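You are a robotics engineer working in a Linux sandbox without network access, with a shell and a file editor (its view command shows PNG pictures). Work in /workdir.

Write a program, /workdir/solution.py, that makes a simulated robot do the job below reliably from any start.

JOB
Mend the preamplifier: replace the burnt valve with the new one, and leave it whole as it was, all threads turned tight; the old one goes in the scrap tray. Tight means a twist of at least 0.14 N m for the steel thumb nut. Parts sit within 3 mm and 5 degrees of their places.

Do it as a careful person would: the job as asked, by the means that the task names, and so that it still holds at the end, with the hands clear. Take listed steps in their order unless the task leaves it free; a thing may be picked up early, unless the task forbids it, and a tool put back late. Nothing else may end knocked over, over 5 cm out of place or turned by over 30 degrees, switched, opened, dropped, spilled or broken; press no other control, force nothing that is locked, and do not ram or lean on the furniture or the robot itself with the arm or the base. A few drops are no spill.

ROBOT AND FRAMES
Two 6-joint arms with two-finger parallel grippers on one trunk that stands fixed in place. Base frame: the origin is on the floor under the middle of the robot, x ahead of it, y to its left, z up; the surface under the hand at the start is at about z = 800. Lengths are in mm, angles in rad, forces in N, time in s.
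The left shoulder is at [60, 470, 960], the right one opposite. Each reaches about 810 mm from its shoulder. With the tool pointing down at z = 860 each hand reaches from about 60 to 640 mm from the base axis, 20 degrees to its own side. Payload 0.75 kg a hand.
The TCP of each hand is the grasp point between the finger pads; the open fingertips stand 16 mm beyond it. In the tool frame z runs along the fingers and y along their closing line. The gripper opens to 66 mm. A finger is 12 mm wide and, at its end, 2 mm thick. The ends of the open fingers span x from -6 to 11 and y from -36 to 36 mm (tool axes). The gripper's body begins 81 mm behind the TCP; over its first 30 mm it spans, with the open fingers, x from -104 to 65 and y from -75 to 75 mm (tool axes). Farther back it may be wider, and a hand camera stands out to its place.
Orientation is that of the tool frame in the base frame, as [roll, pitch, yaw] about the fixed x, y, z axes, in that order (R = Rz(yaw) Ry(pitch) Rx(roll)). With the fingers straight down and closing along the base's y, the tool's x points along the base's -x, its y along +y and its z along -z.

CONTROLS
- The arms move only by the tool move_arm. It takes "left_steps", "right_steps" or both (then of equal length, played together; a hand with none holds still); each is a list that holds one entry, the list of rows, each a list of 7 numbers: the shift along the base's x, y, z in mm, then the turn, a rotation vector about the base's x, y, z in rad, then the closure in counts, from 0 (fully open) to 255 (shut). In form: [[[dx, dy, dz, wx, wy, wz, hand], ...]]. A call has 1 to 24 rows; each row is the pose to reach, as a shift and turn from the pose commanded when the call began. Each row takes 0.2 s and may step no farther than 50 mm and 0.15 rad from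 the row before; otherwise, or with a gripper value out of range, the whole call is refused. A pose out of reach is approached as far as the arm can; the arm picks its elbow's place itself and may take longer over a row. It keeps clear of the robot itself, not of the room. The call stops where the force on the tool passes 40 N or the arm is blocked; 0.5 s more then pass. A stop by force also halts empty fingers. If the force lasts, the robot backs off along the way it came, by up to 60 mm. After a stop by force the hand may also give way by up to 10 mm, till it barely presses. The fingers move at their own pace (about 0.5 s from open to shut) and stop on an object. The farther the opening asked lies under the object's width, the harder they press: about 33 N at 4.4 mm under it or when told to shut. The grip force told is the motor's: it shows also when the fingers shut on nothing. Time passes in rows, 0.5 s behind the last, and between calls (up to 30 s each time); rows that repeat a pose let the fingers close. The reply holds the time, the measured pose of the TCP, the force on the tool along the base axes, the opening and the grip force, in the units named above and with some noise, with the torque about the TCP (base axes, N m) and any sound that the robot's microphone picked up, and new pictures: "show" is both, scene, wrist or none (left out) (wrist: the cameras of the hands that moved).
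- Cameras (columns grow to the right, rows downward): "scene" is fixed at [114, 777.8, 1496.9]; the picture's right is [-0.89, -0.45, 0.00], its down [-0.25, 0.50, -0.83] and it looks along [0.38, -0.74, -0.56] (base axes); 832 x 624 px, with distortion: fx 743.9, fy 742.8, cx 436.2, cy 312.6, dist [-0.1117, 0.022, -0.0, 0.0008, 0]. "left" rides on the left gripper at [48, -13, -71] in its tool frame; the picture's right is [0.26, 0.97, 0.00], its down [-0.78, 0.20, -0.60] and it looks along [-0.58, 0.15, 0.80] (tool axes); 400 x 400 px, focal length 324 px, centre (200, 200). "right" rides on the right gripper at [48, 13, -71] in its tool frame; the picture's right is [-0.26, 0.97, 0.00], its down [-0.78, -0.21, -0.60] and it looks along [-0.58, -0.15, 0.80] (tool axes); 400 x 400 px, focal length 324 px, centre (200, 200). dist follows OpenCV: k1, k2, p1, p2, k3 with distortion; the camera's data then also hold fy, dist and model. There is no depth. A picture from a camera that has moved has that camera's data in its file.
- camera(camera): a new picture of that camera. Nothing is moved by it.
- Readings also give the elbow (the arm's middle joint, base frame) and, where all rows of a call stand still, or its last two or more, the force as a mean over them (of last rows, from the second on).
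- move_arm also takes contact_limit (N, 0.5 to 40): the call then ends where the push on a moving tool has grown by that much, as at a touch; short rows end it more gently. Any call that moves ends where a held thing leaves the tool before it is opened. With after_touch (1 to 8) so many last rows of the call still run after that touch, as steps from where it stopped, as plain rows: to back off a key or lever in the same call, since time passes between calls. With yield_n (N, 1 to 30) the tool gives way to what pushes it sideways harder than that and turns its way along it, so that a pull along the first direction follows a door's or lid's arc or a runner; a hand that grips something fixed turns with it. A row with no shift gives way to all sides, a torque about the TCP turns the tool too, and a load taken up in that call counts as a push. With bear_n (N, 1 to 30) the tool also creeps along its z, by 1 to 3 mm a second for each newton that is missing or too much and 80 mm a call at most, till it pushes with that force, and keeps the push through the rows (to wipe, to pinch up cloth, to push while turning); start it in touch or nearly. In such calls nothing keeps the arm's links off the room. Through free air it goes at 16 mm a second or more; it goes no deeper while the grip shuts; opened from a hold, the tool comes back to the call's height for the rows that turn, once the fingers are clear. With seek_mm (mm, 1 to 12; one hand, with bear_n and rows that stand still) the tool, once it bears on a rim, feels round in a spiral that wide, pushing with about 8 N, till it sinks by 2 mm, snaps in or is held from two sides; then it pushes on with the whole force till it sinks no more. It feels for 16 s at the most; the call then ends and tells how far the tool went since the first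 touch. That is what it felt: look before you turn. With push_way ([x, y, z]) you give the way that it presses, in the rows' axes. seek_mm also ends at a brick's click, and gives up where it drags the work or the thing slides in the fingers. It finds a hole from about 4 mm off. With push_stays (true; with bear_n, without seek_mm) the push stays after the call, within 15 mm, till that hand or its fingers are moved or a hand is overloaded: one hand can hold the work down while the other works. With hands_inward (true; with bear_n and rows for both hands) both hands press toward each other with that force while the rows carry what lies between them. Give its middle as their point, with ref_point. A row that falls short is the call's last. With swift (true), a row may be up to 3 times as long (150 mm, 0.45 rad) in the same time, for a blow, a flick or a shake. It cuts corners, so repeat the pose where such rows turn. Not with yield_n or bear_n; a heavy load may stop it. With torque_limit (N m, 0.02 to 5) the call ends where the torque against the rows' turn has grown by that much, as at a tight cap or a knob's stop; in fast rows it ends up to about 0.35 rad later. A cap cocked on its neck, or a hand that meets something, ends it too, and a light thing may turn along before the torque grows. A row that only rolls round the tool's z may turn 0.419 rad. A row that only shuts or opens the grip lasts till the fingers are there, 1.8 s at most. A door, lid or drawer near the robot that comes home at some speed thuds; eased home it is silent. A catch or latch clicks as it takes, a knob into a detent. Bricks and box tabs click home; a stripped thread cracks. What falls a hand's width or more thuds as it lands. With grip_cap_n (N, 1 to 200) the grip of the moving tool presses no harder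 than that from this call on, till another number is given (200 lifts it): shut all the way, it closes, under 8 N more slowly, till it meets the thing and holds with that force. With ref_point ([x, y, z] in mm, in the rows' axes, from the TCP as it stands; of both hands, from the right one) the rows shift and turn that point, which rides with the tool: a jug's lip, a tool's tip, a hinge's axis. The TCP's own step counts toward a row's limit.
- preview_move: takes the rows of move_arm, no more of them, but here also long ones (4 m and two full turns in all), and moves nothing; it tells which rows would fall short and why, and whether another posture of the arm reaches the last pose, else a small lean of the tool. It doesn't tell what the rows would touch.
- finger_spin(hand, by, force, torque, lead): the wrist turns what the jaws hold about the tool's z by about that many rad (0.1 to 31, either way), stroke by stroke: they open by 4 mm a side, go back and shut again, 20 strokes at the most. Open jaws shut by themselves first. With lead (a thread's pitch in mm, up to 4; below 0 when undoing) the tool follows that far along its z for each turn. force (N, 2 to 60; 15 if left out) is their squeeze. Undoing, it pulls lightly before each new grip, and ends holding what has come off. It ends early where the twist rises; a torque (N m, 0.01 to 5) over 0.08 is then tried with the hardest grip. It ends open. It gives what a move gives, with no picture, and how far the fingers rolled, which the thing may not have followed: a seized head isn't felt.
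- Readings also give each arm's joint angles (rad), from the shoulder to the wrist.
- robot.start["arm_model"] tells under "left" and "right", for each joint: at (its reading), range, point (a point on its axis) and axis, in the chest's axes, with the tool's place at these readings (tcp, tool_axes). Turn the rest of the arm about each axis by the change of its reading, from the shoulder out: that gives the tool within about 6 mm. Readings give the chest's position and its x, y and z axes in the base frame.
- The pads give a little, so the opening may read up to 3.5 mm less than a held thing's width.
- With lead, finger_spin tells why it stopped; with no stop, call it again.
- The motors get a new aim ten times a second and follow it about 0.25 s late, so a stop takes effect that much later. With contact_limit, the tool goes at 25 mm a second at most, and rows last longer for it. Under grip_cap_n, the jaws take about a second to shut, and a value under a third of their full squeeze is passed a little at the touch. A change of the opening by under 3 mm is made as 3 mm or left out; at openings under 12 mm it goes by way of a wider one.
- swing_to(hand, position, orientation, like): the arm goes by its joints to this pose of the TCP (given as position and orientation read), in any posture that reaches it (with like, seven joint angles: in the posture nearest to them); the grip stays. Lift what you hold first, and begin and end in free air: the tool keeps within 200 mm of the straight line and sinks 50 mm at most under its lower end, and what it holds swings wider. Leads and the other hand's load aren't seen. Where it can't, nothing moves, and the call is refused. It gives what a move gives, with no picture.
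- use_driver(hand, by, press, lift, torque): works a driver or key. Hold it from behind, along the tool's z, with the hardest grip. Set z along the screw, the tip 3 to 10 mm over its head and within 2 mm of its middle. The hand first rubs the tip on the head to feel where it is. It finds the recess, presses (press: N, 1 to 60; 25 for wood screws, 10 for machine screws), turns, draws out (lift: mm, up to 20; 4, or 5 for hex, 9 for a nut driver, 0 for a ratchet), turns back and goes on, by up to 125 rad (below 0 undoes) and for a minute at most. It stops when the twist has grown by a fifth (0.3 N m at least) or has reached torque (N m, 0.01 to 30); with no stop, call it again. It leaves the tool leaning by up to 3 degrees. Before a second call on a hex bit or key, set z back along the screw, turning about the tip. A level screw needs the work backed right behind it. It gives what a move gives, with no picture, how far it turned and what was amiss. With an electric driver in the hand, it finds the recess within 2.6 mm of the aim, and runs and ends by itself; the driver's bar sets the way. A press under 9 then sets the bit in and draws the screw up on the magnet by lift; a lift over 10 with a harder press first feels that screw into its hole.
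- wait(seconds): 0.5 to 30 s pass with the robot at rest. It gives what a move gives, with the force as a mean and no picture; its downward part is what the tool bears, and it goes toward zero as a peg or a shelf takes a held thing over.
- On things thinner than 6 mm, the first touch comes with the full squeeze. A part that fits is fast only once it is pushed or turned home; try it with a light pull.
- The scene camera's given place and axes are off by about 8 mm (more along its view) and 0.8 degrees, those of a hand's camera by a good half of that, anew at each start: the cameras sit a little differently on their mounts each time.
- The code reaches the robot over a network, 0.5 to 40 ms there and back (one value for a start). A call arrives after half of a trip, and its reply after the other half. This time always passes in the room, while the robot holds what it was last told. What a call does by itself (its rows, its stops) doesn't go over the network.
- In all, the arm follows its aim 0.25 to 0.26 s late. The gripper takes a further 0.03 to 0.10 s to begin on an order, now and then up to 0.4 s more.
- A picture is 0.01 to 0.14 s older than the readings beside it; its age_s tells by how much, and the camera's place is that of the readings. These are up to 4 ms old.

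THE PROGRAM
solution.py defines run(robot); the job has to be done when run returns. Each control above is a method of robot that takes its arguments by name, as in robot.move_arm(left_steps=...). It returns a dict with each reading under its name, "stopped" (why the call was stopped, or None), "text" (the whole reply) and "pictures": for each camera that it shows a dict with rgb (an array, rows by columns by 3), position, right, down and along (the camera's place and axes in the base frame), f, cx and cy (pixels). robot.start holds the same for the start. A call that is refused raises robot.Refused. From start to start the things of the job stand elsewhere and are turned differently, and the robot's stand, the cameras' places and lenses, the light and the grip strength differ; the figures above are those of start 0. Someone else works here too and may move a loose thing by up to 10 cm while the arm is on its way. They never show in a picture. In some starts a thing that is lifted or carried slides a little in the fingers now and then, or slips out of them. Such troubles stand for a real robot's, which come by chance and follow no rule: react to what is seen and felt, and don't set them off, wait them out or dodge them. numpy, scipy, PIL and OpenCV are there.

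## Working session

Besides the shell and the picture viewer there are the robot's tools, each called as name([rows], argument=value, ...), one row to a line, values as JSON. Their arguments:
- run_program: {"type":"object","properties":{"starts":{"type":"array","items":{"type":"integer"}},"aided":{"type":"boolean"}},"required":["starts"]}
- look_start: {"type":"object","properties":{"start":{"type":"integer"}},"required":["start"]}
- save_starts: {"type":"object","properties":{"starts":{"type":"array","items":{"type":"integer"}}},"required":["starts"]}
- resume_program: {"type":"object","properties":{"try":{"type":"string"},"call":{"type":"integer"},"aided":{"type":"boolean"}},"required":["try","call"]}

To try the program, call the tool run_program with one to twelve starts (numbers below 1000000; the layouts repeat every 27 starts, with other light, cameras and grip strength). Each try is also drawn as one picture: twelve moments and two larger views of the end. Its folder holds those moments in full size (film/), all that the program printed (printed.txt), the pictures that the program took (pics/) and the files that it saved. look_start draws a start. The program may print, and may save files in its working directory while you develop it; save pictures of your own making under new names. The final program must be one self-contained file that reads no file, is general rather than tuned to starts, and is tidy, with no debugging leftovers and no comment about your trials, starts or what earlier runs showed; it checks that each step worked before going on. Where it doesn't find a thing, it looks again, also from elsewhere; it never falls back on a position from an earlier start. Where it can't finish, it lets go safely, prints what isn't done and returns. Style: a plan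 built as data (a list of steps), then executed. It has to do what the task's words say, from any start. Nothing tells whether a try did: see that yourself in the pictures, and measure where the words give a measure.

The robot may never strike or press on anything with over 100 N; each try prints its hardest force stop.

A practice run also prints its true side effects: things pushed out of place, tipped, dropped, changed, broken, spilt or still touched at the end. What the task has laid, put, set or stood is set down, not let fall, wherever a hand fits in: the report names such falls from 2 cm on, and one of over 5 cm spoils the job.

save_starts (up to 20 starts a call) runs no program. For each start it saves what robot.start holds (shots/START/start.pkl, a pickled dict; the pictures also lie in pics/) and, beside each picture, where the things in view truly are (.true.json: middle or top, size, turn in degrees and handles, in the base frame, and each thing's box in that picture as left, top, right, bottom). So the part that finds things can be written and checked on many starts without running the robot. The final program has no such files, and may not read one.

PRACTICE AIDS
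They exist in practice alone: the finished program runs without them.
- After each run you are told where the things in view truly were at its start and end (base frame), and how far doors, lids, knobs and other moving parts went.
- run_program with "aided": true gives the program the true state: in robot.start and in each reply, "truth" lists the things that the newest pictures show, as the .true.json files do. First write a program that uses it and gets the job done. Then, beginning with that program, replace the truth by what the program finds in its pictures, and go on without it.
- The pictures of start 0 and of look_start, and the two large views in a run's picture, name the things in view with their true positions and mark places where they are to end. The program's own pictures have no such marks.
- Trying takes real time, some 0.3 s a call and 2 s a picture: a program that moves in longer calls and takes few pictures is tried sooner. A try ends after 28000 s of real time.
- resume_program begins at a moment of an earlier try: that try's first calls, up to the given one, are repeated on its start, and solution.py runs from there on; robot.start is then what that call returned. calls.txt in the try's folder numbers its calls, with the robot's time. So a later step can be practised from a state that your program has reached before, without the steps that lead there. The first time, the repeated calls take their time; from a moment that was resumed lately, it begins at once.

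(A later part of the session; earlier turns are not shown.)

View /workdir/v/a.png

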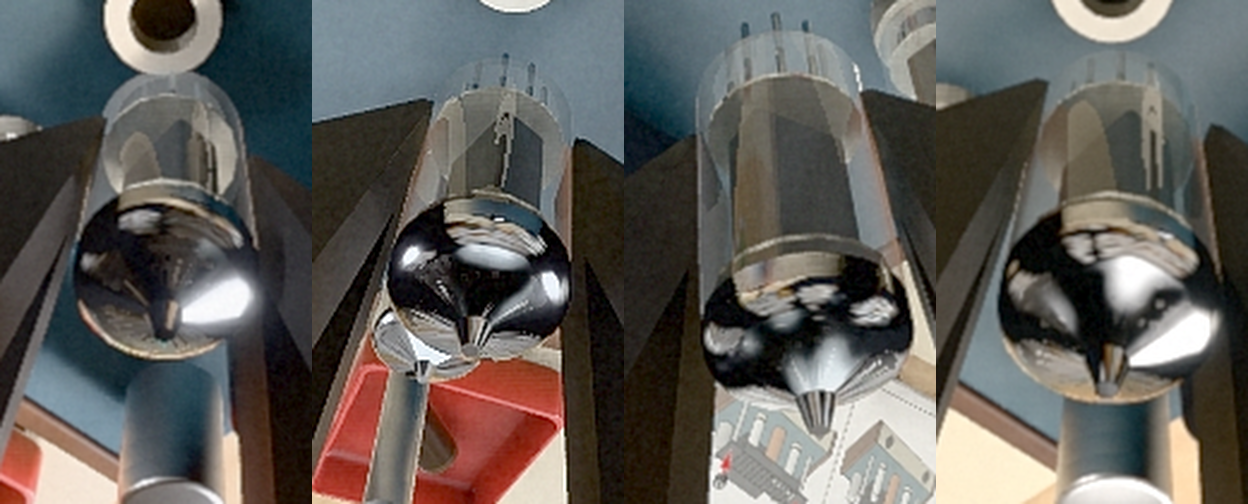

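```bash
cd /workdir; ls; wc -l src/*; cat src/10_geometry.py src/20_shapes.py
```

```text
__pycache__
arm.py
ba.py
build.sh
dev.py
dev_solution.py
devrun.py
dims.py
e1.py
e2.py
e3.py
e4.py
ed.py
fing.py
fits.pkl
fits2.pkl
id.pkl
kin.py
mend.py
model.py
mont.py
pics
plot.py
runs
sag.pkl
shots
sim1.py
sim2.py
sk.py
solution.py
src
start0
summ.py
t1.py
t10.py
t11.py
t2.py
t20.py
t21.py
t22.py
t23.py
t24.py
t25.py
t26.py
t27.py
t28.py
t29.py
t3.py
t30.py
t31.py
t32.py
t4.py
t40.py
t40h.py
t41.py
t42.py
t43.py
t44.py
t45.py
t46.py
t5.py
t6.py
t7.py
t8.py
t9.py
v
valveviews.pkl
vis.py
zoom.py
   95 src/10_geometry.py
  250 src/20_shapes.py
  228 src/30_vision.py
  374 src/40_arm.py
  552 src/50_job.py
 1499 total
"""Mend the preamplifier: change its burnt valve and put every part back.

Places are given in the amplifier's frame: the origin is on the floor under the
middle socket, x runs from the front panel to the back, y to the left, z up (mm).
Each arm learns where it is in that frame from the edges that its camera sees.
"""
from dataclasses import dataclass
from itertools import product

import cv2
import numpy as np
from numpy.linalg import inv, norm, solve
from scipy.linalg import block_diag
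from scipy.spatial.transform import Rotation

PLAN = [
    ("find_work", "amplifier"),
    ("take_off", "left nut"),
    ("take_off", "right nut"),
    ("take_off", "guard"),
    ("take_off", "can"),
    ("scrap", "burnt valve"),
    ("put_on", "new valve"),
    ("put_on", "can"),
    ("put_on", "guard"),
    ("put_on", "left nut"),
    ("put_on", "right nut"),
    ("inspect", "amplifier"),
]
ATTEMPTS = 6
DEG = np.pi / 180


class Mishap(Exception):
    """A step did not work out; it is begun anew from what can be seen."""


# ---------------------------------------------------------------- poses

def turned(vector):
    return Rotation.from_rotvec(vector).as_matrix()


def pose(position=(0, 0, 0), rotation=np.eye(3)):
    frame = np.eye(4)
    frame[:3, :3], frame[:3, 3] = rotation, position
    return frame


def upright(x=0, y=0, z=0, yaw=0):
    return pose((x, y, z), turned((0, 0, yaw)))


def raised(frame, by):
    return pose((0, 0, by)) @ frame


def nudged(frame, step):
    """The frame shifted by step[:3] and turned on the spot by step[3:]."""
    return pose(frame[:3, 3] + step[:3], turned(step[3:]) @ frame[:3, :3])


def between(to, start):
    """The step that nudges `start` onto `to`."""
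    turn = Rotation.from_matrix(to[:3, :3] @ start[:3, :3].T).as_rotvec()
    return np.r_[to[:3, 3] - start[:3, 3], turn]


def about(point, turn):
    rotation = turned(turn)
    return pose(point - rotation @ point, rotation)


def moved(frame, points):
    return np.asarray(points) @ frame[:3, :3].T + frame[:3, 3]


def unit(vectors):
    return vectors / np.maximum(norm(vectors, axis=-1, keepdims=True), 1e-9)


def heading(vector):
    return np.arctan2(vector[1], vector[0])


def slopes(function, size, step=1e-5):
    """The Jacobian of a function at zero."""
    origin = function(np.zeros(size))
    return np.stack([(function(step * way) - origin) / step for way in np.eye(size)], -1)


def spread(*sigmas):
    return np.diag(np.concatenate([np.atleast_1d(sigma) for sigma in sigmas]) ** 2.0)


# ---------------------------------------------------------------- shapes

BOARD = 815.0
ANY = np.zeros(3)
BLUER = np.array([-1, 0, 1]) / np.sqrt(2)
LIGHTER = np.ones(3) / np.sqrt(3)


class Shape:
    """Edges to look for, and upright boxes and cylinders that hide or obstruct."""

    def __init__(self):
        self.edges = np.zeros((0, 9))       # point, direction, change of colour across it
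        self.boxes = np.zeros((0, 6))       # low corner, high corner
        self.cylinders = np.zeros((0, 6))   # x, y, radius, bottom, top, points on each flank
        self.domes = np.zeros((0, 5))       # x, y, z of the base, radius, height

    def add(self, points, ways, change):
        rows = np.hstack(np.broadcast_arrays(points, ways, change))
        self.edges = np.vstack([self.edges, rows])

    def line(self, start, end, count, change=ANY):
        start, end = np.array(start, float), np.array(end, float)
        parts = (np.arange(count)[:, None] + 0.5) / count
        self.add(start + parts * (end - start), unit(end - start), change)

    def ring(self, x, y, z, radius, count=40, change=ANY):
        angles = np.arange(count) * 2 * np.pi / count
        out = np.c_[np.cos(angles), np.sin(angles), 0 * angles]
        self.add((x, y, z) + radius * out, np.cross((0, 0, 1), out), change)

    def box(self, xs, ys, zs):
        self.boxes = np.vstack([self.boxes, np.sort([xs, ys, zs]).T.ravel()])

    def cylinder(self, x, y, radius, bottom, top, flank=0):
        self.cylinders = np.vstack([self.cylinders, (x, y, radius, bottom, top, flank)])

    def dome(self, x, y, z, radius, height):
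        self.domes = np.vstack([self.domes, (x, y, z, radius, height)])

    def include(self, other, frame):
        """Add another shape that stands square to this one."""
        self.add(moved(frame, other.edges[:, :3]), other.edges[:, 3:6] @ frame[:3, :3].T, other.edges[:, 6:])
        for box in other.boxes:
            self.box(*moved(frame, box.reshape(2, 3)).T)
        for x, y, radius, bottom, top, flank in other.cylinders:
            x, y, z = moved(frame, (x, y, 0))
            self.cylinder(x, y, radius, bottom + z, top + z, flank)
        for dome in other.domes:
            self.dome(*moved(frame, dome[:3]), *dome[3:])
        return self

    def edges_from(self, eye):
        """The edges, with the outlines of cylinders and domes as seen from the eye."""
        seen = Shape()
        for x, y, radius, bottom, top, count in self.cylinders[self.cylinders[:, 5] > 0]:
            way = eye[:2] - (x, y)
            half = np.arccos(min(1, radius / max(norm(way), 1e-6)))
            for angle in (heading(way) - half, heading(way) + half):
                spot = (x + radius * np.cos(angle), y + radius * np.sin(angle))
                seen.line((*spot, bottom), (*spot, top), int(count))
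        angles = (np.arange(20)[:, None] + 0.5) * np.pi / 20
        for *centre, radius, height in self.domes:
            scale = np.array([radius, radius, height])
            way = (eye - centre) / scale
            sight, depth = unit(way), 1 / max(norm(way), 1.01)
            aside = unit(np.cross((1e-6, 0, 1), sight))
            halves = ((np.cross(aside, (0, 0, 1)), 0), (np.cross(sight, aside), depth))   # near base, far limb
            for out, inset in halves:
                arc = inset * sight + np.sqrt(1 - inset ** 2) * (np.cos(angles) * aside + np.sin(angles) * out)
                seen.add(centre + scale * arc, unit(scale * (np.cos(angles) * out - np.sin(angles) * aside)), ANY)
        return np.vstack([self.edges, seen.edges])

    def hides(self, points, eye, slack=0.25):
        """Which points have a solid between them and the eye."""
        start, ray = points[:, None], (eye - points)[:, None] + 1e-9
        near = (self.boxes[:, :3] + slack - start) / ray
        far = (self.boxes[:, 3:] - slack - start) / ray
        enter, leave = np.minimum(near, far).max(-1), np.maximum(near, far).min(-1)
        hidden = (np.maximum(enter, 0) < np.minimum(leave, 1)).any(1)
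        offset = start[..., :2] - self.cylinders[:, :2]
        a, b = (ray[..., :2] ** 2).sum(-1), (offset * ray[..., :2]).sum(-1)
        c = (offset ** 2).sum(-1) - (self.cylinders[:, 2] - slack) ** 2
        root = np.sqrt(np.maximum(b * b - a * c, 0))
        near = (self.cylinders[:, 3] + slack - start[..., 2]) / ray[..., 2]
        far = (self.cylinders[:, 4] - slack - start[..., 2]) / ray[..., 2]
        enter = np.maximum((-b - root) / a, np.minimum(near, far))
        leave = np.minimum((-b + root) / a, np.maximum(near, far))
        return hidden | (np.maximum(enter, 0) < np.minimum(leave, 1)).any(1)

    def gaps(self, points):
        """For each solid, how near the points come to it or to the space under it."""
        flat, z = points[:, None, :2], points[:, None, 2]
        beside = np.maximum(self.boxes[:, :2] - flat, flat - self.boxes[:, 3:5])
        aside = np.hstack([norm(np.maximum(beside, 0), axis=-1),
                           norm(flat - self.cylinders[:, :2], axis=-1) - self.cylinders[:, 2]])
        above = z - np.r_[self.boxes[:, 5], self.cylinders[:, 4]]
        return np.hypot(np.maximum(aside, 0), np.maximum(above, 0)).min(0)


def chassis_shape():
    shape, plate, cheek = Shape(), 859.4, 860.5
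    shape.box((-44, 105), (-110, 110), (BOARD, plate))
    shape.line((-44, 110, plate), (-44, -110, plate), 90, BLUER)
    shape.line((105, -110, plate), (105, 110, plate), 70, BLUER)
    shape.box((61, 102), (-42, 42), (plate, 909))                       # transformer
    shape.cylinder(0, 0, 11.65, plate, 866.7)                           # socket
    shape.ring(0, 0, 866.7, 11.65)
    shape.ring(0, 0, 866.7, 6.45, 30)
    for side in (-1, 1):
        inner, outer = 110 * side, 119.8 * side
        shape.box((-46, 106.5), (inner, outer), (BOARD, cheek))         # wooden cheek
        shape.line((-44, inner, cheek), (105, inner, cheek), 60, -side * BLUER)
        shape.line((-46, outer, cheek), (106.5, outer, cheek), 60)
        shape.line((-46, outer, BOARD), (106.5, outer, BOARD), 30)
        for x, y in ((-46, inner), (-46, outer), (106.5, outer)):
            shape.line((x, y, BOARD + 3), (x, y, cheek - 2), 14)
        shape.box((-57, -44), (66 * side, 86 * side), (829, 849))       # knob
        shape.cylinder(80.5, 78 * side, 13.3, plate, 901.8)             # capacitor
        shape.ring(80.5, 78 * side, 901.8, 13.3, 32)
        shape.cylinder(0, 90 * side, 4.6, plate, 940, 20)               # post and its stud
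        shape.cylinder(0, 90 * side, 2.5, 940, 953)
        for radius, top in ((10.7, 922), (8, 929), (4, 933)):           # tall valve
            shape.cylinder(0, 50 * side, radius, plate, top)
    return shape


def guard_shape():
    shape, top = Shape(), 16.8
    for side in (-1, 1):
        shape.box((75 * side, 105 * side), (-25.9, 25.9), (top - 1.5, top))
        shape.box((-75, 75), (23 * side, 26 * side), (0.5, top))
        shape.line((105 * side, -25.9, top), (105 * side, 25.9, top), 20)
        shape.line((75 * side, -23, top), (75 * side, 23, top), 16)
        shape.line((-105, 25.9 * side, top), (105, 25.9 * side, top), 64)
        shape.line((-75, 26 * side, 0.5), (75, 26 * side, 0.5), 50)
    for x in 13.2 * np.arange(-5, 6):
        shape.box((x - 3, x + 3), (-23, 23), (15.5, 17))
        for side in (-3, 3):
            shape.line((x + side, -23, 17), (x + side, 23, 17), 5)
    return shape


def nut_shape():
    shape = Shape()
    shape.cylinder(0, 0, 10.8, 4, 14, 5)
    shape.ring(0, 0, 14, 10.8)
    shape.ring(0, 0, 4, 10.9)
    shape.ring(0, 0, 14, 2.65, 14)
    return shape


def can_shape():
    shape = Shape()
    shape.cylinder(0, 0, 14.2, 0, 60, 16)
    shape.ring(0, 0, 60, 14.2)
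    shape.ring(0, 0, 60, 5.9, 20)
    shape.ring(0, 0, 0, 14.2)
    return shape


def valve_shape(clear):
    shape = Shape()
    shape.ring(0, 0, 8.9, 10.2, 36)                 # foot of the glass
    shape.cylinder(0, 0, 2, 44, 53)                 # pip
    if clear:
        shape.cylinder(0, 0, 9.3, 43.8, 44.7)       # silvered cap
        shape.ring(0, 0, 44.3, 9.45, 44)
        shape.cylinder(0, 0, 4, 9, 44)              # electrodes and their lower disc
        shape.ring(0, 0, 15.3, 9.1, 36)
    else:
        shape.cylinder(0, 0, 10.2, 8.9, 43, 14)
        shape.dome(0, 0, 43, 10.2, 6)
    return shape


def holder_shape():
    shape = Shape()
    shape.cylinder(0, 0, 19.9, 0, 12)
    shape.ring(0, 0, 12, 19.9, 60)
    shape.ring(0, 0, 0, 19.9, 60)
    return shape


def tray_shape():
    shape = Shape()
    for side in (-1, 1):
        shape.box((52 * side, 55 * side), (-42.5, 42.5), (0, 26))
        shape.box((-55, 55), (39.5 * side, 42.5 * side), (0, 26))
    return shape


def leaflet_shape():
    shape = Shape()
    shape.box((0, 150), (-215, 215), (0, 250))
    return shape


@dataclass
class Kind:
    """What the hand has to know of a part; heights count from its foot."""
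    shape: Shape
    fixing: str     # "thread", "plug" or "rest"
    height: float
    pinch: float    # height at which the pads take it
    width: float    # the gripper's reading when it holds the part
    opening: float  # the gripper's opening on the way to and from it
    draw: float     # how far it has to move straight up to get clear of its seat
    mouth: float    # height over its seat at which the close fit begins
    sink: float     # how far it sinks into that under a light push, at the least
    crown: float = 0    # height of the top on which fingertips can press
    round: bool = True


NUT = Kind(nut_shape(), "thread", 14, 12, 20.2, 31, 11, 11, 3)
GUARD = Kind(guard_shape(), "rest", 17, 12, 51.2, 66, 13, 12.7, 3, round=False)
CAN = Kind(can_shape(), "plug", 60, 46, 27.1, 44, 55, 7.2, 3, 60)
OLD_VALVE = Kind(valve_shape(clear=False), "plug", 53, 34, 19.1, 34, 8, 7.4, 1.2)
NEW_VALVE = Kind(valve_shape(clear=True), "plug", 53, 24, 19.1, 30, 8, 7.4, 1.2, 51)


@dataclass
class Thing:
    name: str
    shape: Shape
    place: np.ndarray
    state: str = "loose"        # or "mounted", "held", "scrapped"
    kind: Kind = None
    seat: np.ndarray = None     # where a part belongs


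def things_of_the_job():
    def part(name, kind, seat):
        return Thing(name, kind.shape, seat, "mounted", kind, seat)

    socket = upright(0, 0, 862)
    things = [
        Thing("amplifier", chassis_shape(), upright(), "mounted"),
        part("left nut", NUT, upright(0, 90, 942)),
        part("right nut", NUT, upright(0, -90, 942)),
        part("guard", GUARD, upright(0, 0, 925, -np.pi / 2)),
        part("can", CAN, upright(0, 0, 861)),
        part("burnt valve", OLD_VALVE, socket),
        Thing("new valve", NEW_VALVE.shape, upright(-80, -210, BOARD + 5), "loose", NEW_VALVE, socket),
        Thing("holder", holder_shape(), upright(-80, -210, BOARD)),
        Thing("leaflet", leaflet_shape(), upright(143, 165, BOARD)),
    ]
    return {thing.name: thing for thing in things}
```

```bash
cd /workdir; cat src/30_vision.py
```

```text
# ---------------------------------------------------------------- seeing

SURE = 0.55     # share of a shape's edges that a picture must show


def sample(image, pixels):
    grid = (pixels.reshape(len(pixels), -1, 2) - 0.5).astype(np.float32)
    return cv2.remap(image, grid, None, cv2.INTER_LINEAR).reshape(*pixels.shape[:-1], -1)


class View:
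    """A picture, its colour gradients and a mask of what the hand hides in it."""

    def __init__(self, picture):
        rgb = np.asarray(picture["rgb"], np.float32)
        self.size = np.array(rgb.shape[1::-1])
        self.focal, self.centre = picture["f"], np.array([picture["cx"], picture["cy"]])
        u, _, vt = np.linalg.svd(np.array([picture[axis] for axis in ("right", "down", "along")]).T)
        self.told = pose(picture["position"], u @ vt)
        self.tone = np.log(cv2.GaussianBlur(rgb, (0, 0), 0.9) + 25)
        self.gradients = [cv2.Sobel(self.tone, cv2.CV_32F, *way, scale=1 / 8) for way in ((1, 0), (0, 1))]
        self.hidden = np.zeros(rgb.shape[:2], np.uint8)

    def project(self, camera, points):
        local = moved(inv(camera), points)
        return local[..., :2] / np.maximum(local[..., 2:], 1) * self.focal + self.centre

    def on_plane(self, camera, pixels, z):
        """Where the rays through these pixels meet the level plane at height z."""
        rays = np.c_[(pixels - self.centre) / self.focal, np.ones(len(pixels))] @ camera[:3, :3].T
        return camera[:3, 3] + rays * ((z - camera[2, 3]) / np.minimum(rays[:, 2:], -0.05))

    def hide(self, camera, points, margin=5):
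        outline = cv2.convexHull(np.clip(self.project(camera, points), -3000, 3000).astype(np.int32))
        cv2.fillConvexPoly(self.hidden, outline, 1)
        cv2.polylines(self.hidden, [outline], True, 1, 2 * margin)

    def shows(self, pixels, border=3):
        inside = ((pixels > border) & (pixels < self.size - border)).all(-1)
        index = np.clip(pixels, 0, self.size - 1).astype(int)
        return inside & (self.hidden[index[..., 1], index[..., 0]] == 0)

    def contrast(self, pixels, normals, changes):
        """How clearly an edge with that normal and change of colour runs through each pixel."""
        gx, gy = (sample(gradient, pixels) for gradient in self.gradients)
        nx, ny = normals[..., :1], normals[..., 1:]
        across, along = gx * nx + gy * ny, gy * nx - gx * ny
        strength = np.where(changes.any(-1), (across * changes).sum(-1), norm(across, axis=-1))
        return np.maximum(strength - 0.7 * norm(along, axis=-1), 0)


class Outline:
    """The edges of a shape that a camera can see, as they should lie in its picture."""

    def __init__(self, view, shape, camera):
        edges = shape.edges_from(camera[:3, 3])
        depth = moved(inv(camera), edges[:, :3])[:, 2]
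        pixels = view.project(camera, edges[:, :3])
        ways = view.project(camera, edges[:, :3] + edges[:, 3:6]) - pixels
        seen = (depth > 10) & view.shows(pixels) & (norm(ways, axis=1) * depth / view.focal > 0.15)
        seen[seen] = ~shape.hides(edges[seen, :3], camera[:3, 3])
        self.view, self.camera, self.count = view, camera, int(seen.sum())
        self.points, self.pixels, self.changes = edges[seen, :3], pixels[seen], edges[seen, 6:]
        self.ways = unit(ways[seen])
        self.normals = self.ways[:, ::-1] * (1, -1)

    def offsets(self, reach):
        """How far across each edge the picture has one, and how clear that one is (0 to 1)."""
        steps = np.arange(-reach - 1, reach + 1.01, 0.5)
        normals, changes = self.normals[:, None], self.changes[:, None]
        pixels = self.pixels[:, None] + steps[:, None] * normals
        profile = np.mean([self.view.contrast(pixels + aside * self.ways[:, None], normals, changes)
                           for aside in (-1.2, 0, 1.2)], 0) * self.view.shows(pixels, 1)
        middle = profile[:, 1:-1]
        peaks = (middle >= profile[:, :-2]) & (middle > profile[:, 2:]) & (middle > 0.025)
        merit = peaks * np.sqrt(np.minimum(middle, 0.3)) * np.exp(-0.5 * (steps[1:-1] / (0.6 * reach)) ** 2)
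        rows, best = np.arange(self.count), merit.argmax(1)
        before, peak, after = (profile[rows, best + k] for k in range(3))
        offsets = steps[best + 1] + 0.25 * (before - after) / np.minimum(before - 2 * peak + after, -1e-9)
        found = merit[rows, best] > 0
        return np.where(found, offsets, 0), found * np.minimum(peak / 0.08, 1)

    def sensitivity(self):
        """How the edges move across themselves when the camera is nudged."""
        return slopes(lambda step: (self.view.project(nudged(self.camera, step), self.points)
                                    * self.normals).sum(1), 6)

    def meets(self, pixels, some=slice(None)):
        """How well the edges meet the picture's in each of several layouts (edges, layouts, 2)."""
        met = self.view.contrast(pixels, self.normals[some, None], self.changes[some, None])
        return np.mean(np.minimum(met, 0.1) * self.view.shows(pixels, 1), 0)

    def best_shifts(self, span):
        """Shifts of the whole outline in the picture, those that meet most edges first."""
        steps = np.arange(-span, span + 1, 2.0)
        shifts = np.stack(np.meshgrid(steps, steps), -1).reshape(-1, 2)
        some = slice(None, None, max(1, self.count // 300))
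        score = self.meets(self.pixels[some, None] + shifts, some).reshape(len(steps), -1).astype(np.float32)
        return shifts[summits(cv2.GaussianBlur(score, (0, 0), 0.7), 3)]


def summits(score, size):
    """Flat indices of the local maxima of a map, the highest first."""
    index = np.flatnonzero(score == cv2.dilate(score, np.ones((size, size))))
    return index[np.argsort(-score.ravel()[index])]


@dataclass
class Fit:
    frame: np.ndarray
    information: np.ndarray = None
    support: float = 0.0    # share of the expected edges that the picture shows
    count: int = 0

    def merit(self):
        return self.support * self.count ** 0.25


def align(outlines, guess, prior, reaches, start):
    """Move the camera till the outlines that it should see lie on the pictures' edges."""
    fit = Fit(start)
    for reach in reaches:
        seen = [outline for outline in outlines(fit.frame) if outline.count >= 8]
        if not seen:
            return Fit(guess)
        offsets, weights = np.hstack([outline.offsets(reach) for outline in seen])
        slope = np.vstack([outline.sensitivity() for outline in seen])
        step, astray = np.zeros(6), between(fit.frame, guess)
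        for _ in range(5):
            trust = 0.25 * weights / (1 + ((offsets - slope @ step) / (0.25 * reach)) ** 2) ** 2
            information = slope.T @ (trust[:, None] * slope)
            step = solve(information + prior, slope.T @ (trust * offsets) - prior @ astray)
        support = np.mean(weights * (np.abs(offsets - slope @ step) < 1))
        fit = Fit(nudged(fit.frame, step), information, support, len(offsets))
    return fit


def fit_camera(view, shape, guess, prior, span):
    """The camera's pose in the shape's frame, sought up to `span` pixels from the guess."""
    reaches = (8, 6, 5, 4, 3, 2, 2) if span > 20 else (5, 4, 3, 2, 2)

    def fits_around(camera):
        outline = Outline(view, shape, camera)
        for right, down in outline.best_shifts(span)[:1 + span // 20] if outline.count >= 20 else ():
            start = nudged(camera, np.r_[0, 0, 0, camera[:3, :3] @ (down, -right, 0) * 0.85 / view.focal])
            yield align(lambda at: [Outline(view, shape, at)], guess, prior, reaches, start)

    fits = [Fit(guess), *fits_around(guess)]
    if span > 30:
        for roll in (-0.06, 0.06):
            fits += fits_around(nudged(guess, np.r_[0, 0, 0, guess[:3, 2] * roll]))
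        fits += fits_around(max(fits, key=Fit.merit).frame)
    return max(fits, key=Fit.merit)


def camera_prior(eye, sigmas):
    """What is known of the camera in a thing's frame, if the thing may be off by the sigmas."""
    lever = np.eye(6)
    lever[:3, 3:] = -np.cross(np.eye(3), eye[:3, 3])
    return inv(lever @ spread(sigmas) @ lever.T)


def fit_thing(view, shape, camera, guess, sigmas, span):
    """A thing's pose near the guess, which may be off by the sigmas in the thing's own axes."""
    eye = inv(guess) @ camera
    fit = fit_camera(view, shape, eye, camera_prior(eye, sigmas), span)
    return Fit(camera @ inv(fit.frame), None, fit.support, fit.count)


def fit_slide(view, shape, camera, guess):
    """A gripped thing's pose as if it lay fast, and as if it had slid and swung between the pads."""
    eye = inv(guess) @ camera
    outline = Outline(view, shape, eye)
    if outline.count < 15:
        return Fit(guess), Fit(guess)

    def settle(slides, sigmas):
        some = slice(None, None, max(1, outline.count // 100))
        points = np.einsum("kij,nj->nki", slides[:, :3, :3], outline.points[some]) + slides[:, :3, 3]
        fits = []
        for index in np.argsort(-outline.meets(view.project(eye, points), some))[:3]:
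            fits.append(align(lambda at: [Outline(view, shape, at)], eye, camera_prior(eye, sigmas),
                              (3, 3, 2, 2), inv(slides[index]) @ eye))
        fit = max(fits, key=Fit.merit)
        return Fit(camera @ inv(fit.frame), None, fit.support, fit.count)

    near = np.arange(-1, 1.1, 0.25)
    fast = np.array([pose((x, y, 0)) for x, y in product(near, near)])
    slid = np.array([pose((x, y, z), turned((0, swing * DEG, 0))) for x, y, z, swing in product(
        np.arange(-3, 3.1, 0.5), (-0.4, 0, 0.4), np.arange(-10, 6.1), np.arange(-12, 12.1, 1.5))])
    return (settle(fast, (0.5, 0.5, 0.6, 0.7 * DEG, 0.7 * DEG, 0.4 * DEG)),
            settle(slid, (1.5, 0.5, 4, 0.7 * DEG, 4 * DEG, 0.4 * DEG)))


def blue_patches(view, camera):
    """Places that would put the amplifier's blue top plate where the picture is blue."""
    xs, ys = np.arange(100, 800, 10.0), np.arange(-500, 600, 10.0)
    plane = np.stack(np.broadcast_arrays(xs[:, None], ys, 859.0), -1)
    pixels = view.project(camera, plane)
    tone = sample(view.tone, pixels)
    blueness = tone[..., 2] - tone[..., 0]
    seen = view.shows(pixels)
    blue = seen * np.clip((blueness - np.median(blueness[seen]) - 0.22) / 0.15, 0, 1)
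    footprint, front_strip = np.full((25, 29), -0.7), np.zeros((25, 29))
    footprint[8:, 3:-3], front_strip[8:12, 3:-3] = 0.2, 1
    score = sum(cv2.filter2D(layer, -1, pattern, borderType=cv2.BORDER_CONSTANT)
                for layer, pattern in ((blue, footprint), (1.5 * blue - 0.5 * seen, front_strip)))
    return [upright(*plane.reshape(-1, 3)[index, :2]) for index in summits(score, 7)[:3]]


def red_tray(view, camera):
    """The place of the largest red patch, and whether it has the tray's outline; or None."""
    red = (view.tone[..., 0] - view.tone[..., 1:].max(-1) > 0.42) & (view.hidden == 0)
    red = cv2.morphologyEx(red.astype(np.uint8), cv2.MORPH_OPEN, np.ones((3, 3)))
    patches = []
    for contour in cv2.findContours(red, cv2.RETR_EXTERNAL, cv2.CHAIN_APPROX_NONE)[0]:
        rim = view.on_plane(camera, contour[:, 0] + 0.5, BOARD + 22)[:, :2].astype(np.float32)
        (x, y), sides, angle = cv2.minAreaRect(rim)
        if 1500 < cv2.contourArea(rim) < 16000 and np.hypot(x, y) < 550:
            whole = np.abs(np.sort(sides) - (89, 114)).max() < 13
            yaw = (angle + 90 * (sides[0] < sides[1])) * DEG
            patches.append((whole, cv2.contourArea(rim), upright(x, y, BOARD, yaw)))
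    if not patches:
        return None, False
    whole, _, place = max(patches, key=lambda patch: patch[:2])
    return place, whole
```

```bash
cd /workdir; cat src/40_arm.py
```

```text
# ---------------------------------------------------------------- the hand and the arm

UPPER_ARM, FOREARM, WRIST = np.array([59.55, 0, 300]), 300.0, 199.7
REACH = 594.0   # shoulder to wrist; farther out the force readings are useless
JOINT_RANGE = np.array([[-165, -98, 5, -100, 8, -168], [165, 68, 170, 100, 120, 168]]) * DEG
COMPLIANCE = np.array([5, 5.3, 5.3, 20, 12, 100]) / 1000    # rad per N m
DOWNWARD = pose(rotation=np.diag([-1.0, 1, -1]))
# The middle of the pads, with its z on the line from the wrist through it.
PINCH = pose((2.8, 0, 9), turned((0, 2.8 / (WRIST + 9), 0)))


def finger(opening, side, lengths):
    """Corners of a finger, in the tool frame, at these lengths from its tip."""
    return np.array([(x, side * (opening / 2 + y), 16 - length) for length in lengths
                     for x in (8.2 + 0.2 * length, -1.4 - 0.36 * length)
                     for y in (0.05 + 0.1 * length, 2.05 + 0.45 * length)])


def hand_points(opening):
    """Points on the fingers, the gripper's body and the camera, in the tool frame."""
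    fingers = np.vstack([finger(opening, side, range(0, 61, 5)) for side in (-1, 1)])
    body = [(x, y, -81) for x in np.linspace(-104, 65, 8) for y in np.linspace(-75, 75, 7)]
    camera = [(x, y, -58) for x in (35, 50, 65) for y in np.linspace(-36, 36, 7)]
    return np.vstack([fingers, (fingers[2::4] + fingers[1::4]) / 2, body, camera])


def finger_outline(view, mount, opening):
    shape = Shape()
    for side in (-1, 1):
        corners = finger(opening, side, (0, 42))
        hull = cv2.convexHull(view.project(mount, corners).astype(np.float32), returnPoints=False).ravel()
        for a, b in zip(hull, np.roll(hull, -1)):
            if min(a, b) < 4:
                shape.line(corners[a], corners[b], int(norm(corners[a] - corners[b])) + 4, LIGHTER)
    return Outline(view, shape, mount)


class Arm:
    """One arm: where its hand truly is, and how to get it somewhere despite its soft joints."""

    def __init__(self, robot, side):
        self.robot, self.side, self.sign = robot, side, 1 if side == "left" else -1
        self.shoulder = np.array(robot.start["chest position"]) + (60, 470 * self.sign, 0)
        self.base = np.eye(4)           # the robot's frame in the amplifier's
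        self.offsets = np.zeros(6)      # true joint angles less their readings
        self.read(robot.start)
        self.mount = self.told_mount = inv(self.told) @ View(robot.start["pictures"][side]).told
        # Covariance of the joint offsets, the camera's mount and the base.
        self.doubt = spread(np.array([1.5, 1.2, 1.5, 3, 3, 2.5]) * DEG, [0.12] * 3, [0.35 * DEG] * 3,
                            15, 15, 4, np.array([0.4, 0.4, 2]) * DEG)
        self.last_look = self.joints
        self.friction = np.full((2, 6), 0.85)   # of each joint, forwards and backwards
        self.extra_sag, self.aim_doubt = np.zeros(6), spread([0] * 6, [0.003] * 6)
        self.forget_aim()
        self.opening = 66.0
        self.held, self.hold = None, None

    # Kinematics, in the robot's frame.

    def forward(self, joints):
        """The tool's pose and its Jacobian."""
        axes = np.array([(0, 0, -self.sign), (0, 1, 0), (0, 1, 0)] * 2, float)
        axes[5] = axes[0]
        links = {2: UPPER_ARM, 3: (0, 0, FOREARM)}
        point, rotation, points, ways = self.shoulder, np.eye(3), [], []
        for index, (axis, angle) in enumerate(zip(axes, joints)):
            point = point + rotation @ links.get(index, (0, 0, 0))
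            points.append(point)
            ways.append(rotation @ axis)
            rotation = rotation @ turned(axis * angle)
        point = point + rotation[:, 2] * WRIST
        return pose(point, rotation), np.hstack([np.cross(ways, point - np.array(points)), ways]).T

    def inverse(self, tool):
        wrist = moved(tool, (0, 0, -WRIST)) - self.shoulder
        upper, span = norm(UPPER_ARM), norm(wrist)
        slant = np.arctan2(norm(wrist[:2]), wrist[2])
        lift = slant - np.arccos(min(1, (upper ** 2 + span ** 2 - FOREARM ** 2) / (2 * upper * span)))
        lift -= np.arctan2(UPPER_ARM[0], UPPER_ARM[2])
        fore = slant + np.arccos(min(1, (FOREARM ** 2 + span ** 2 - upper ** 2) / (2 * FOREARM * span)))
        rest = (turned((0, 0, heading(wrist))) @ turned((0, fore, 0))).T @ tool[:3, :3]
        return np.array([-self.sign * heading(wrist), lift, fore - lift, -self.sign * heading(rest[:, 2]),
                         np.arccos(np.clip(rest[2, 2], -1, 1)), -self.sign * np.arctan2(rest[2, 1], -rest[2, 0])])

    # The same in the amplifier's frame, with the errors that the camera has shown.

    def tool(self, joints=None):
        return self.base @ self.forward((self.joints if joints is None else joints) + self.offsets)[0]

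    def camera(self):
        return self.tool() @ self.mount

    def joints_for(self, tool):
        return self.inverse(inv(self.base) @ tool) - self.offsets

    def bearing(self, point):
        return heading(point - moved(self.base, self.shoulder))

    def reaches(self, tool):
        wrist = moved(inv(self.base) @ tool, (0, 0, -WRIST))
        joints = self.joints_for(tool)
        return (norm(wrist - self.shoulder) < self.span() - 3
                and (JOINT_RANGE[0] < joints).all() and (joints < JOINT_RANGE[1]).all())

    def span(self):
        """The true distance from shoulder to wrist at which the readings tell REACH."""
        return REACH - 60 * self.offsets[2]

    def within_reach(self, tool, pivot=None):
        """The pose, leant about the pivot towards the shoulder as far as the arm needs."""
        pivot = (tool @ PINCH)[:3, 3] if pivot is None else pivot
        wrist, shoulder = moved(tool, (0, 0, -WRIST)) - pivot, moved(self.base, self.shoulder) - pivot
        a, b = norm(wrist), norm(shoulder)
        allowed = np.arccos(np.clip((a * a + b * b - self.span() ** 2) / (2 * a * b), -1, 1))
        lean = max(0, np.arccos(wrist @ shoulder / (a * b)) - allowed)
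        return about(pivot, unit(np.cross(wrist, shoulder)) * lean) @ tool

    # Readings.

    def read(self, reply):
        self.reply = reply
        self.width, self.force, self.torque, position, angles, joints = (
            np.array(reply[f"{self.side}_{name}"]) for name in
            ("grip_width", "contact_force", "ft_torque", "position", "orientation", "joint angles"))
        self.told = pose(position, Rotation.from_euler("xyz", angles).as_matrix())
        joints = np.delete(joints, 2)
        tool, slope = self.forward(joints)
        weighted = slope.T * np.repeat([1 / 0.08 ** 2, 1 / 5e-4 ** 2], 3)
        self.joints = joints + solve(weighted @ slope + np.eye(6) / 5e-4 ** 2, weighted @ between(self.told, tool))

    def heard(self, *sounds):
        lines = [line for line in self.reply["text"].splitlines() if line.startswith("heard")]
        return any(sound in line for line in lines for sound in sounds)

    @staticmethod
    def sag_and_play(joints):
        """How far the joints hang beyond their aim, and by how much friction can hold them off that."""
        radius = (UPPER_ARM[0] * np.cos(joints[1]) + UPPER_ARM[2] * np.sin(joints[1])
                  + FOREARM * np.sin(joints[1] + joints[2]))
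        lean = np.sin(joints[[1, 2, 4]].sum())
        return np.array([(0, 0.038 * radius, 8 + 4 * lean, 0, 9 * lean, 0),
                         (2, 0.026 * radius, 7, 2.5, 3.5, 2)]) / 1000

    def load(self):
        """The joint torques that the force and torque readings stand for."""
        tool, slope = self.forward(self.joints)
        at_wrist = slope[:3, :3] - np.cross(slope[3:, :3].T, tool[:3, 2] * WRIST).T
        return np.r_[self.force @ at_wrist / 1000, self.torque @ slope[3:, 3:]]

    def felt_aim(self):
        return self.joints - self.sag_and_play(self.joints)[0] - COMPLIANCE * self.load()

    def forget_aim(self):
        """Start anew from what is felt, as a stop changes the commanded pose."""
        self.aim = self.felt_aim()
        self.aim_doubt = spread([3] * 3, [0.01] * 3, np.sqrt(np.diag(self.aim_doubt))[6:])

    def learn_aim(self, travelled):
        """Correct the commanded pose and the joints' sag by the motors' torque (a Kalman update)."""
        tool, slope = self.forward(self.aim - self.extra_sag)
        by_pose = solve(slope, block_diag(np.eye(3), tool[:3, :3]))
        effect = np.hstack([by_pose, np.eye(6)])
        doubt = self.aim_doubt + spread([0.02] * 3, [5e-5] * 3, [0.0015 * np.sqrt(travelled + 0.005)] * 6)
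        noise = (by_pose @ spread([0.4] * 3, [0.002] * 3) @ by_pose.T
                 + spread(0.002 + 0.25 * np.abs(COMPLIANCE * self.load())))
        gain = doubt @ effect.T @ inv(effect @ doubt @ effect.T + noise)
        change = gain @ (self.felt_aim() - self.aim)
        self.aim, self.extra_sag = self.aim + effect @ change, self.extra_sag + change[6:]
        self.aim_doubt = doubt - gain @ effect @ doubt

    def twist(self):
        """The torque with which the held thing resists a clockwise turn."""
        return float(-self.torque @ self.told[:3, 2])

    # Moving.

    def send(self, aims, opening=None, **options):
        """Give the motors these aims in turn; returns why the move was stopped, if it was."""
        self.opening = self.opening if opening is None else opening
        closure = float(np.clip(255 * (1 - self.opening / 66), 0, 255))
        path, last, origin = [], self.aim, self.aim
        for aim in aims:
            step = between(self.forward(aim)[0], self.forward(last)[0])
            count = int(max(norm(step[:3]) / 45, norm(step[3:]) / (0.4 if options.get("swift") else 0.14))) + 1
            path += list(np.linspace(last, aim, count + 1)[1:])
            last = aim
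        for first in range(0, len(path), 24):
            start, *poses = (self.forward(aim - self.extra_sag)[0] for aim in [self.aim, *path[first:first + 24]])
            rows = [[*map(float, between(tool, start)), closure] for tool in poses]
            try:
                self.read(self.robot.move_arm(**{f"{self.side}_steps": [rows]}, **options))
            except self.robot.Refused as refusal:
                raise Mishap(str(refusal)) from refusal
            self.aim = path[first + len(rows) - 1]
            stopped = self.reply["stopped"] or "out of reach" in self.reply["text"] and "out of reach"
            if stopped:
                self.forget_aim()
                return stopped
        self.learn_aim(np.abs(self.aim - origin)[:5].sum())
        return None

    def move(self, aims, opening=None):
        stopped = self.send(aims, opening)
        if stopped:
            raise Mishap(stopped)

    def edge(self, joints, ways):
        """The aim at which joints that stand there are about to turn these ways."""
        sag, play = self.sag_and_play(joints)
        return joints - sag + ways * play * np.where(ways > 0, *self.friction)

    def follow(self, path, opening=None):
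        """Go through these joint angles, aiming ahead by what sag and friction take away."""
        ways = np.clip((self.aim - self.slack_aim()) / self.sag_and_play(self.joints)[1], -1, 1)
        at, aims = self.joints, []
        for joints in path:
            going = np.abs(joints - at) > 4e-4
            ways, at = np.where(going, np.sign(joints - at), ways), np.where(going, joints, at)
            aims.append(self.edge(at, ways))
        self.move(aims + aims[-1:], opening)
        if np.abs(self.joints - path[-1]).max() > 0.1:
            raise Mishap(f"the {self.side} arm is held up on its way")

    def line(self, start, end):
        """Joint angles along a straight line between two poses, with a soft start and stop."""
        first, last = (self.joints_for(self.within_reach(tool)) for tool in (start, end))
        points = [(tool @ PINCH)[:3, 3] for tool in (start, end)]
        turn = max(np.abs(last - first)[[0, 5]].max(), norm(between(self.tool(last), self.tool(first))[3:]))
        count = int(1.5 * max(norm(points[1] - points[0]) / 30, turn / 0.13)) + 2
        level = norm(between(end, start)[3:]) < 0.3
        path = []
        for part in np.arange(1, count + 1) / count:
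            part = part * part * (3 - 2 * part)
            tool = nudged(start, between(end, start) * part) if level else self.tool(first + (last - first) * part)
            shift = points[0] + (points[1] - points[0]) * part - (tool @ PINCH)[:3, 3]
            path.append(np.clip(self.joints_for(self.within_reach(pose(shift) @ tool)), *JOINT_RANGE))
        return path

    def go(self, tool, opening=None):
        self.follow(self.line(self.tool(), tool), opening)

    def trim(self, tool, point=PINCH, tolerance=0.7, above=0, yaw_tolerance=2 * DEG, tries=8):
        """Bring a point on the hand to its goal, or to that far above it on the shoulder's arc.

        Every move scatters a little, so only the joints that have to move are asked to,
        the others are left slack, and the first result that is good enough is kept.
        """
        limits = np.array([tolerance, tolerance, max(1.3, 1.6 * tolerance), 0.8 * DEG, 0.8 * DEG, yaw_tolerance])
        for attempt in range(tries + 1):
            slope = self.slope(point)
            shear = np.eye(6)
            shear[:2, 2] = -slope[:2, 1] / slope[2, 1]
            error = shear @ between(tool @ point, self.tool() @ point) + (0, 0, above, 0, 0, 0)
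            error, slope = error / limits, shear @ slope / limits[:, None]
            good = max(norm(error[:2]), np.abs(error).max()) < 1
            if good or attempt == tries:
                return good
            chosen = np.array(list(product((0.0, 1.0), repeat=6)))
            slopes_of = slope * chosen[:, None]
            steps = solve(slopes_of.transpose(0, 2, 1) @ slopes_of + np.eye(6) * 2000, (error @ slopes_of)[..., None])[..., 0]
            self.creep(steps[np.argmin(norm(error - steps @ slope.T, axis=1) ** 2 + 0.3 * chosen.sum(1))])

    def slope(self, point):
        return slopes(lambda step: between(self.tool(self.joints + step) @ point, self.tool() @ point), 6)

    def creep(self, step):
        """Turn some joints a little, and learn their friction from how far they get."""
        before, ways = self.joints, np.sign(step)
        self.move([self.edge(before, ways) + step * part for part in (0, 0.6, 1)])
        gone, asked = ways * (self.joints - before), np.abs(step)
        excess = np.where(gone < 0.25 * asked, -0.6, np.clip((gone - asked) / self.sag_and_play(before)[1], -0.6, 0.6))
        self.friction = np.clip(self.friction * (1 - 0.3 * excess * [ways > 0, ways < 0]), 0.4, 2)

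    def land(self, depth):
        """Sink by the shoulder joint alone, which leaves the hand on its line."""
        shoulder = np.eye(6)[1]
        edge, drop = self.edge(self.joints, shoulder), shoulder * depth / -self.slope(PINCH)[2, 1]
        self.move([edge + drop * part for part in (0, 0.4, 0.7, 1, 1)])

    def slack_aim(self):
        """The aim with which the arm stays where it is and presses on nothing."""
        return self.joints - self.sag_and_play(self.joints)[0]

    def relax(self):
        self.move([self.slack_aim()] * 2)

    def pull(self, slack, force):
        """Pull straight up with that force, starting from a slack aim; below 0 it pushes down."""
        lever = self.forward(self.joints + self.offsets)[1][2] / 1000
        goal = slack + COMPLIANCE * lever * force
        self.move([(self.aim + goal) / 2, goal])

    def grips(self, thing):
        return abs(self.width - thing.kind.width) < 2.5

    def lifting(self):
        """The upward force that the shoulder joint's torque stands for, its friction included."""
        return -1000 * self.load()[1] / self.forward(self.joints)[1][2, 1]

    def grip(self, opening):
        self.move([self.aim], opening)

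    def roll(self, angle, opening, **options):
        """Turn about the pinch with the wrist alone, anticlockwise from above; may be stopped."""
        start = self.forward(self.joints)[0] @ PINCH
        aims = [self.aim] if opening != self.opening else []
        for part in np.linspace(0, 1, int(abs(angle) / 0.36) + 2)[1:]:
            change = self.inverse(start @ upright(yaw=-angle * part) @ inv(PINCH)) - self.joints
            change[5] = (change[5] - self.sign * angle * part + np.pi) % (2 * np.pi) - np.pi + self.sign * angle * part
            aims.append(self.aim + change * (0, 0, 0, 1.3, 1.3, 1))
        return self.send(aims, opening, swift=True, **options)

    # Looking.

    def picture(self, fingers_hidden=True):
        view = View(self.robot.camera(camera=self.side)["pictures"][self.side])
        self.joints = self.inverse(view.told @ inv(self.told_mount))
        for side in (-1, 1) if fingers_hidden else ():
            links = [(x, side * (self.width / 2 + y), z) for x, z in ((34, -34), (-24, -50)) for y in (5, 32)]
            view.hide(self.mount, np.vstack([finger(self.width, side, (0, 52)), links]))
        return view

    def fit_mount(self):
        """Find how the camera sits on the hand from the fingers' outlines."""
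        shots, fits = [], []
        for opening in (24, 44, 66):
            self.grip(opening)
            shots.append((self.picture(fingers_hidden=False), float(self.width)))

        def outlines(mount):
            return [finger_outline(view, mount, width) for view, width in shots]

        for depth in (-9, -4.5, 0, 4.5, 9):
            start = self.told_mount @ pose((0, 0, depth))
            outline = outlines(start)[0]
            start = start @ pose((*outline.best_shifts(44)[0] * -85 / outline.view.focal, 0))
            fits.append(align(outlines, self.told_mount, inv(spread([4] * 3, [0.006] * 3)), (12, 8, 5, 3, 2, 2), start))
        fit = max(fits, key=Fit.merit)
        if fit.support < 0.5:
            raise Mishap(f"the {self.side} camera does not show the fingers clearly")
        self.mount = fit.frame

    def corrected(self, change):
        centre = np.array([0, 0, 900.0])
        return (self.offsets + change[:6], pose(change[6:9]) @ about(PINCH[:3, 3], change[9:12]) @ self.mount,
                pose(change[12:15]) @ about(centre, change[15:]) @ self.base)

    def loosen(self, shift, turn):
        """Allow for the amplifier having slid or turned by about that much."""
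        self.doubt = self.doubt + spread([0] * 12, shift, shift, 0, 0, 0, turn)

    def sight(self, view, shape, wide=False):
        """Correct the arm's errors by a view of the amplifier (a Kalman update), if the view fits."""
        camera = self.camera()

        def camera_error(change):
            offsets, mount, base = self.corrected(change)
            return between(base @ self.forward(self.joints + offsets)[0] @ mount, camera)

        slope = slopes(camera_error, 18)
        travelled = min(np.abs(self.joints - self.last_look).sum(), 2) + 0.03
        doubt = self.doubt + travelled * spread([0.1 * DEG] * 6, [0] * 6, [0.4] * 3, [0.02 * DEG] * 3)
        expected = slope @ doubt @ slope.T + spread([0.15] * 3, [0.05 * DEG] * 3)
        prior = inv(4 * expected)
        fit = fit_camera(view, shape, camera, prior, 50 if wide else 10)
        fits = fit.support > (SURE if wide else SURE - 0.1)
        if fits:
            gain = doubt @ slope.T @ inv(np.eye(6) + fit.information @ expected)
            change = gain @ (fit.information + prior) @ between(fit.frame, camera)
            self.offsets, self.mount, self.base = self.corrected(change)
            self.doubt, self.last_look = doubt - gain @ fit.information @ slope @ doubt, self.joints
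        return fits
```

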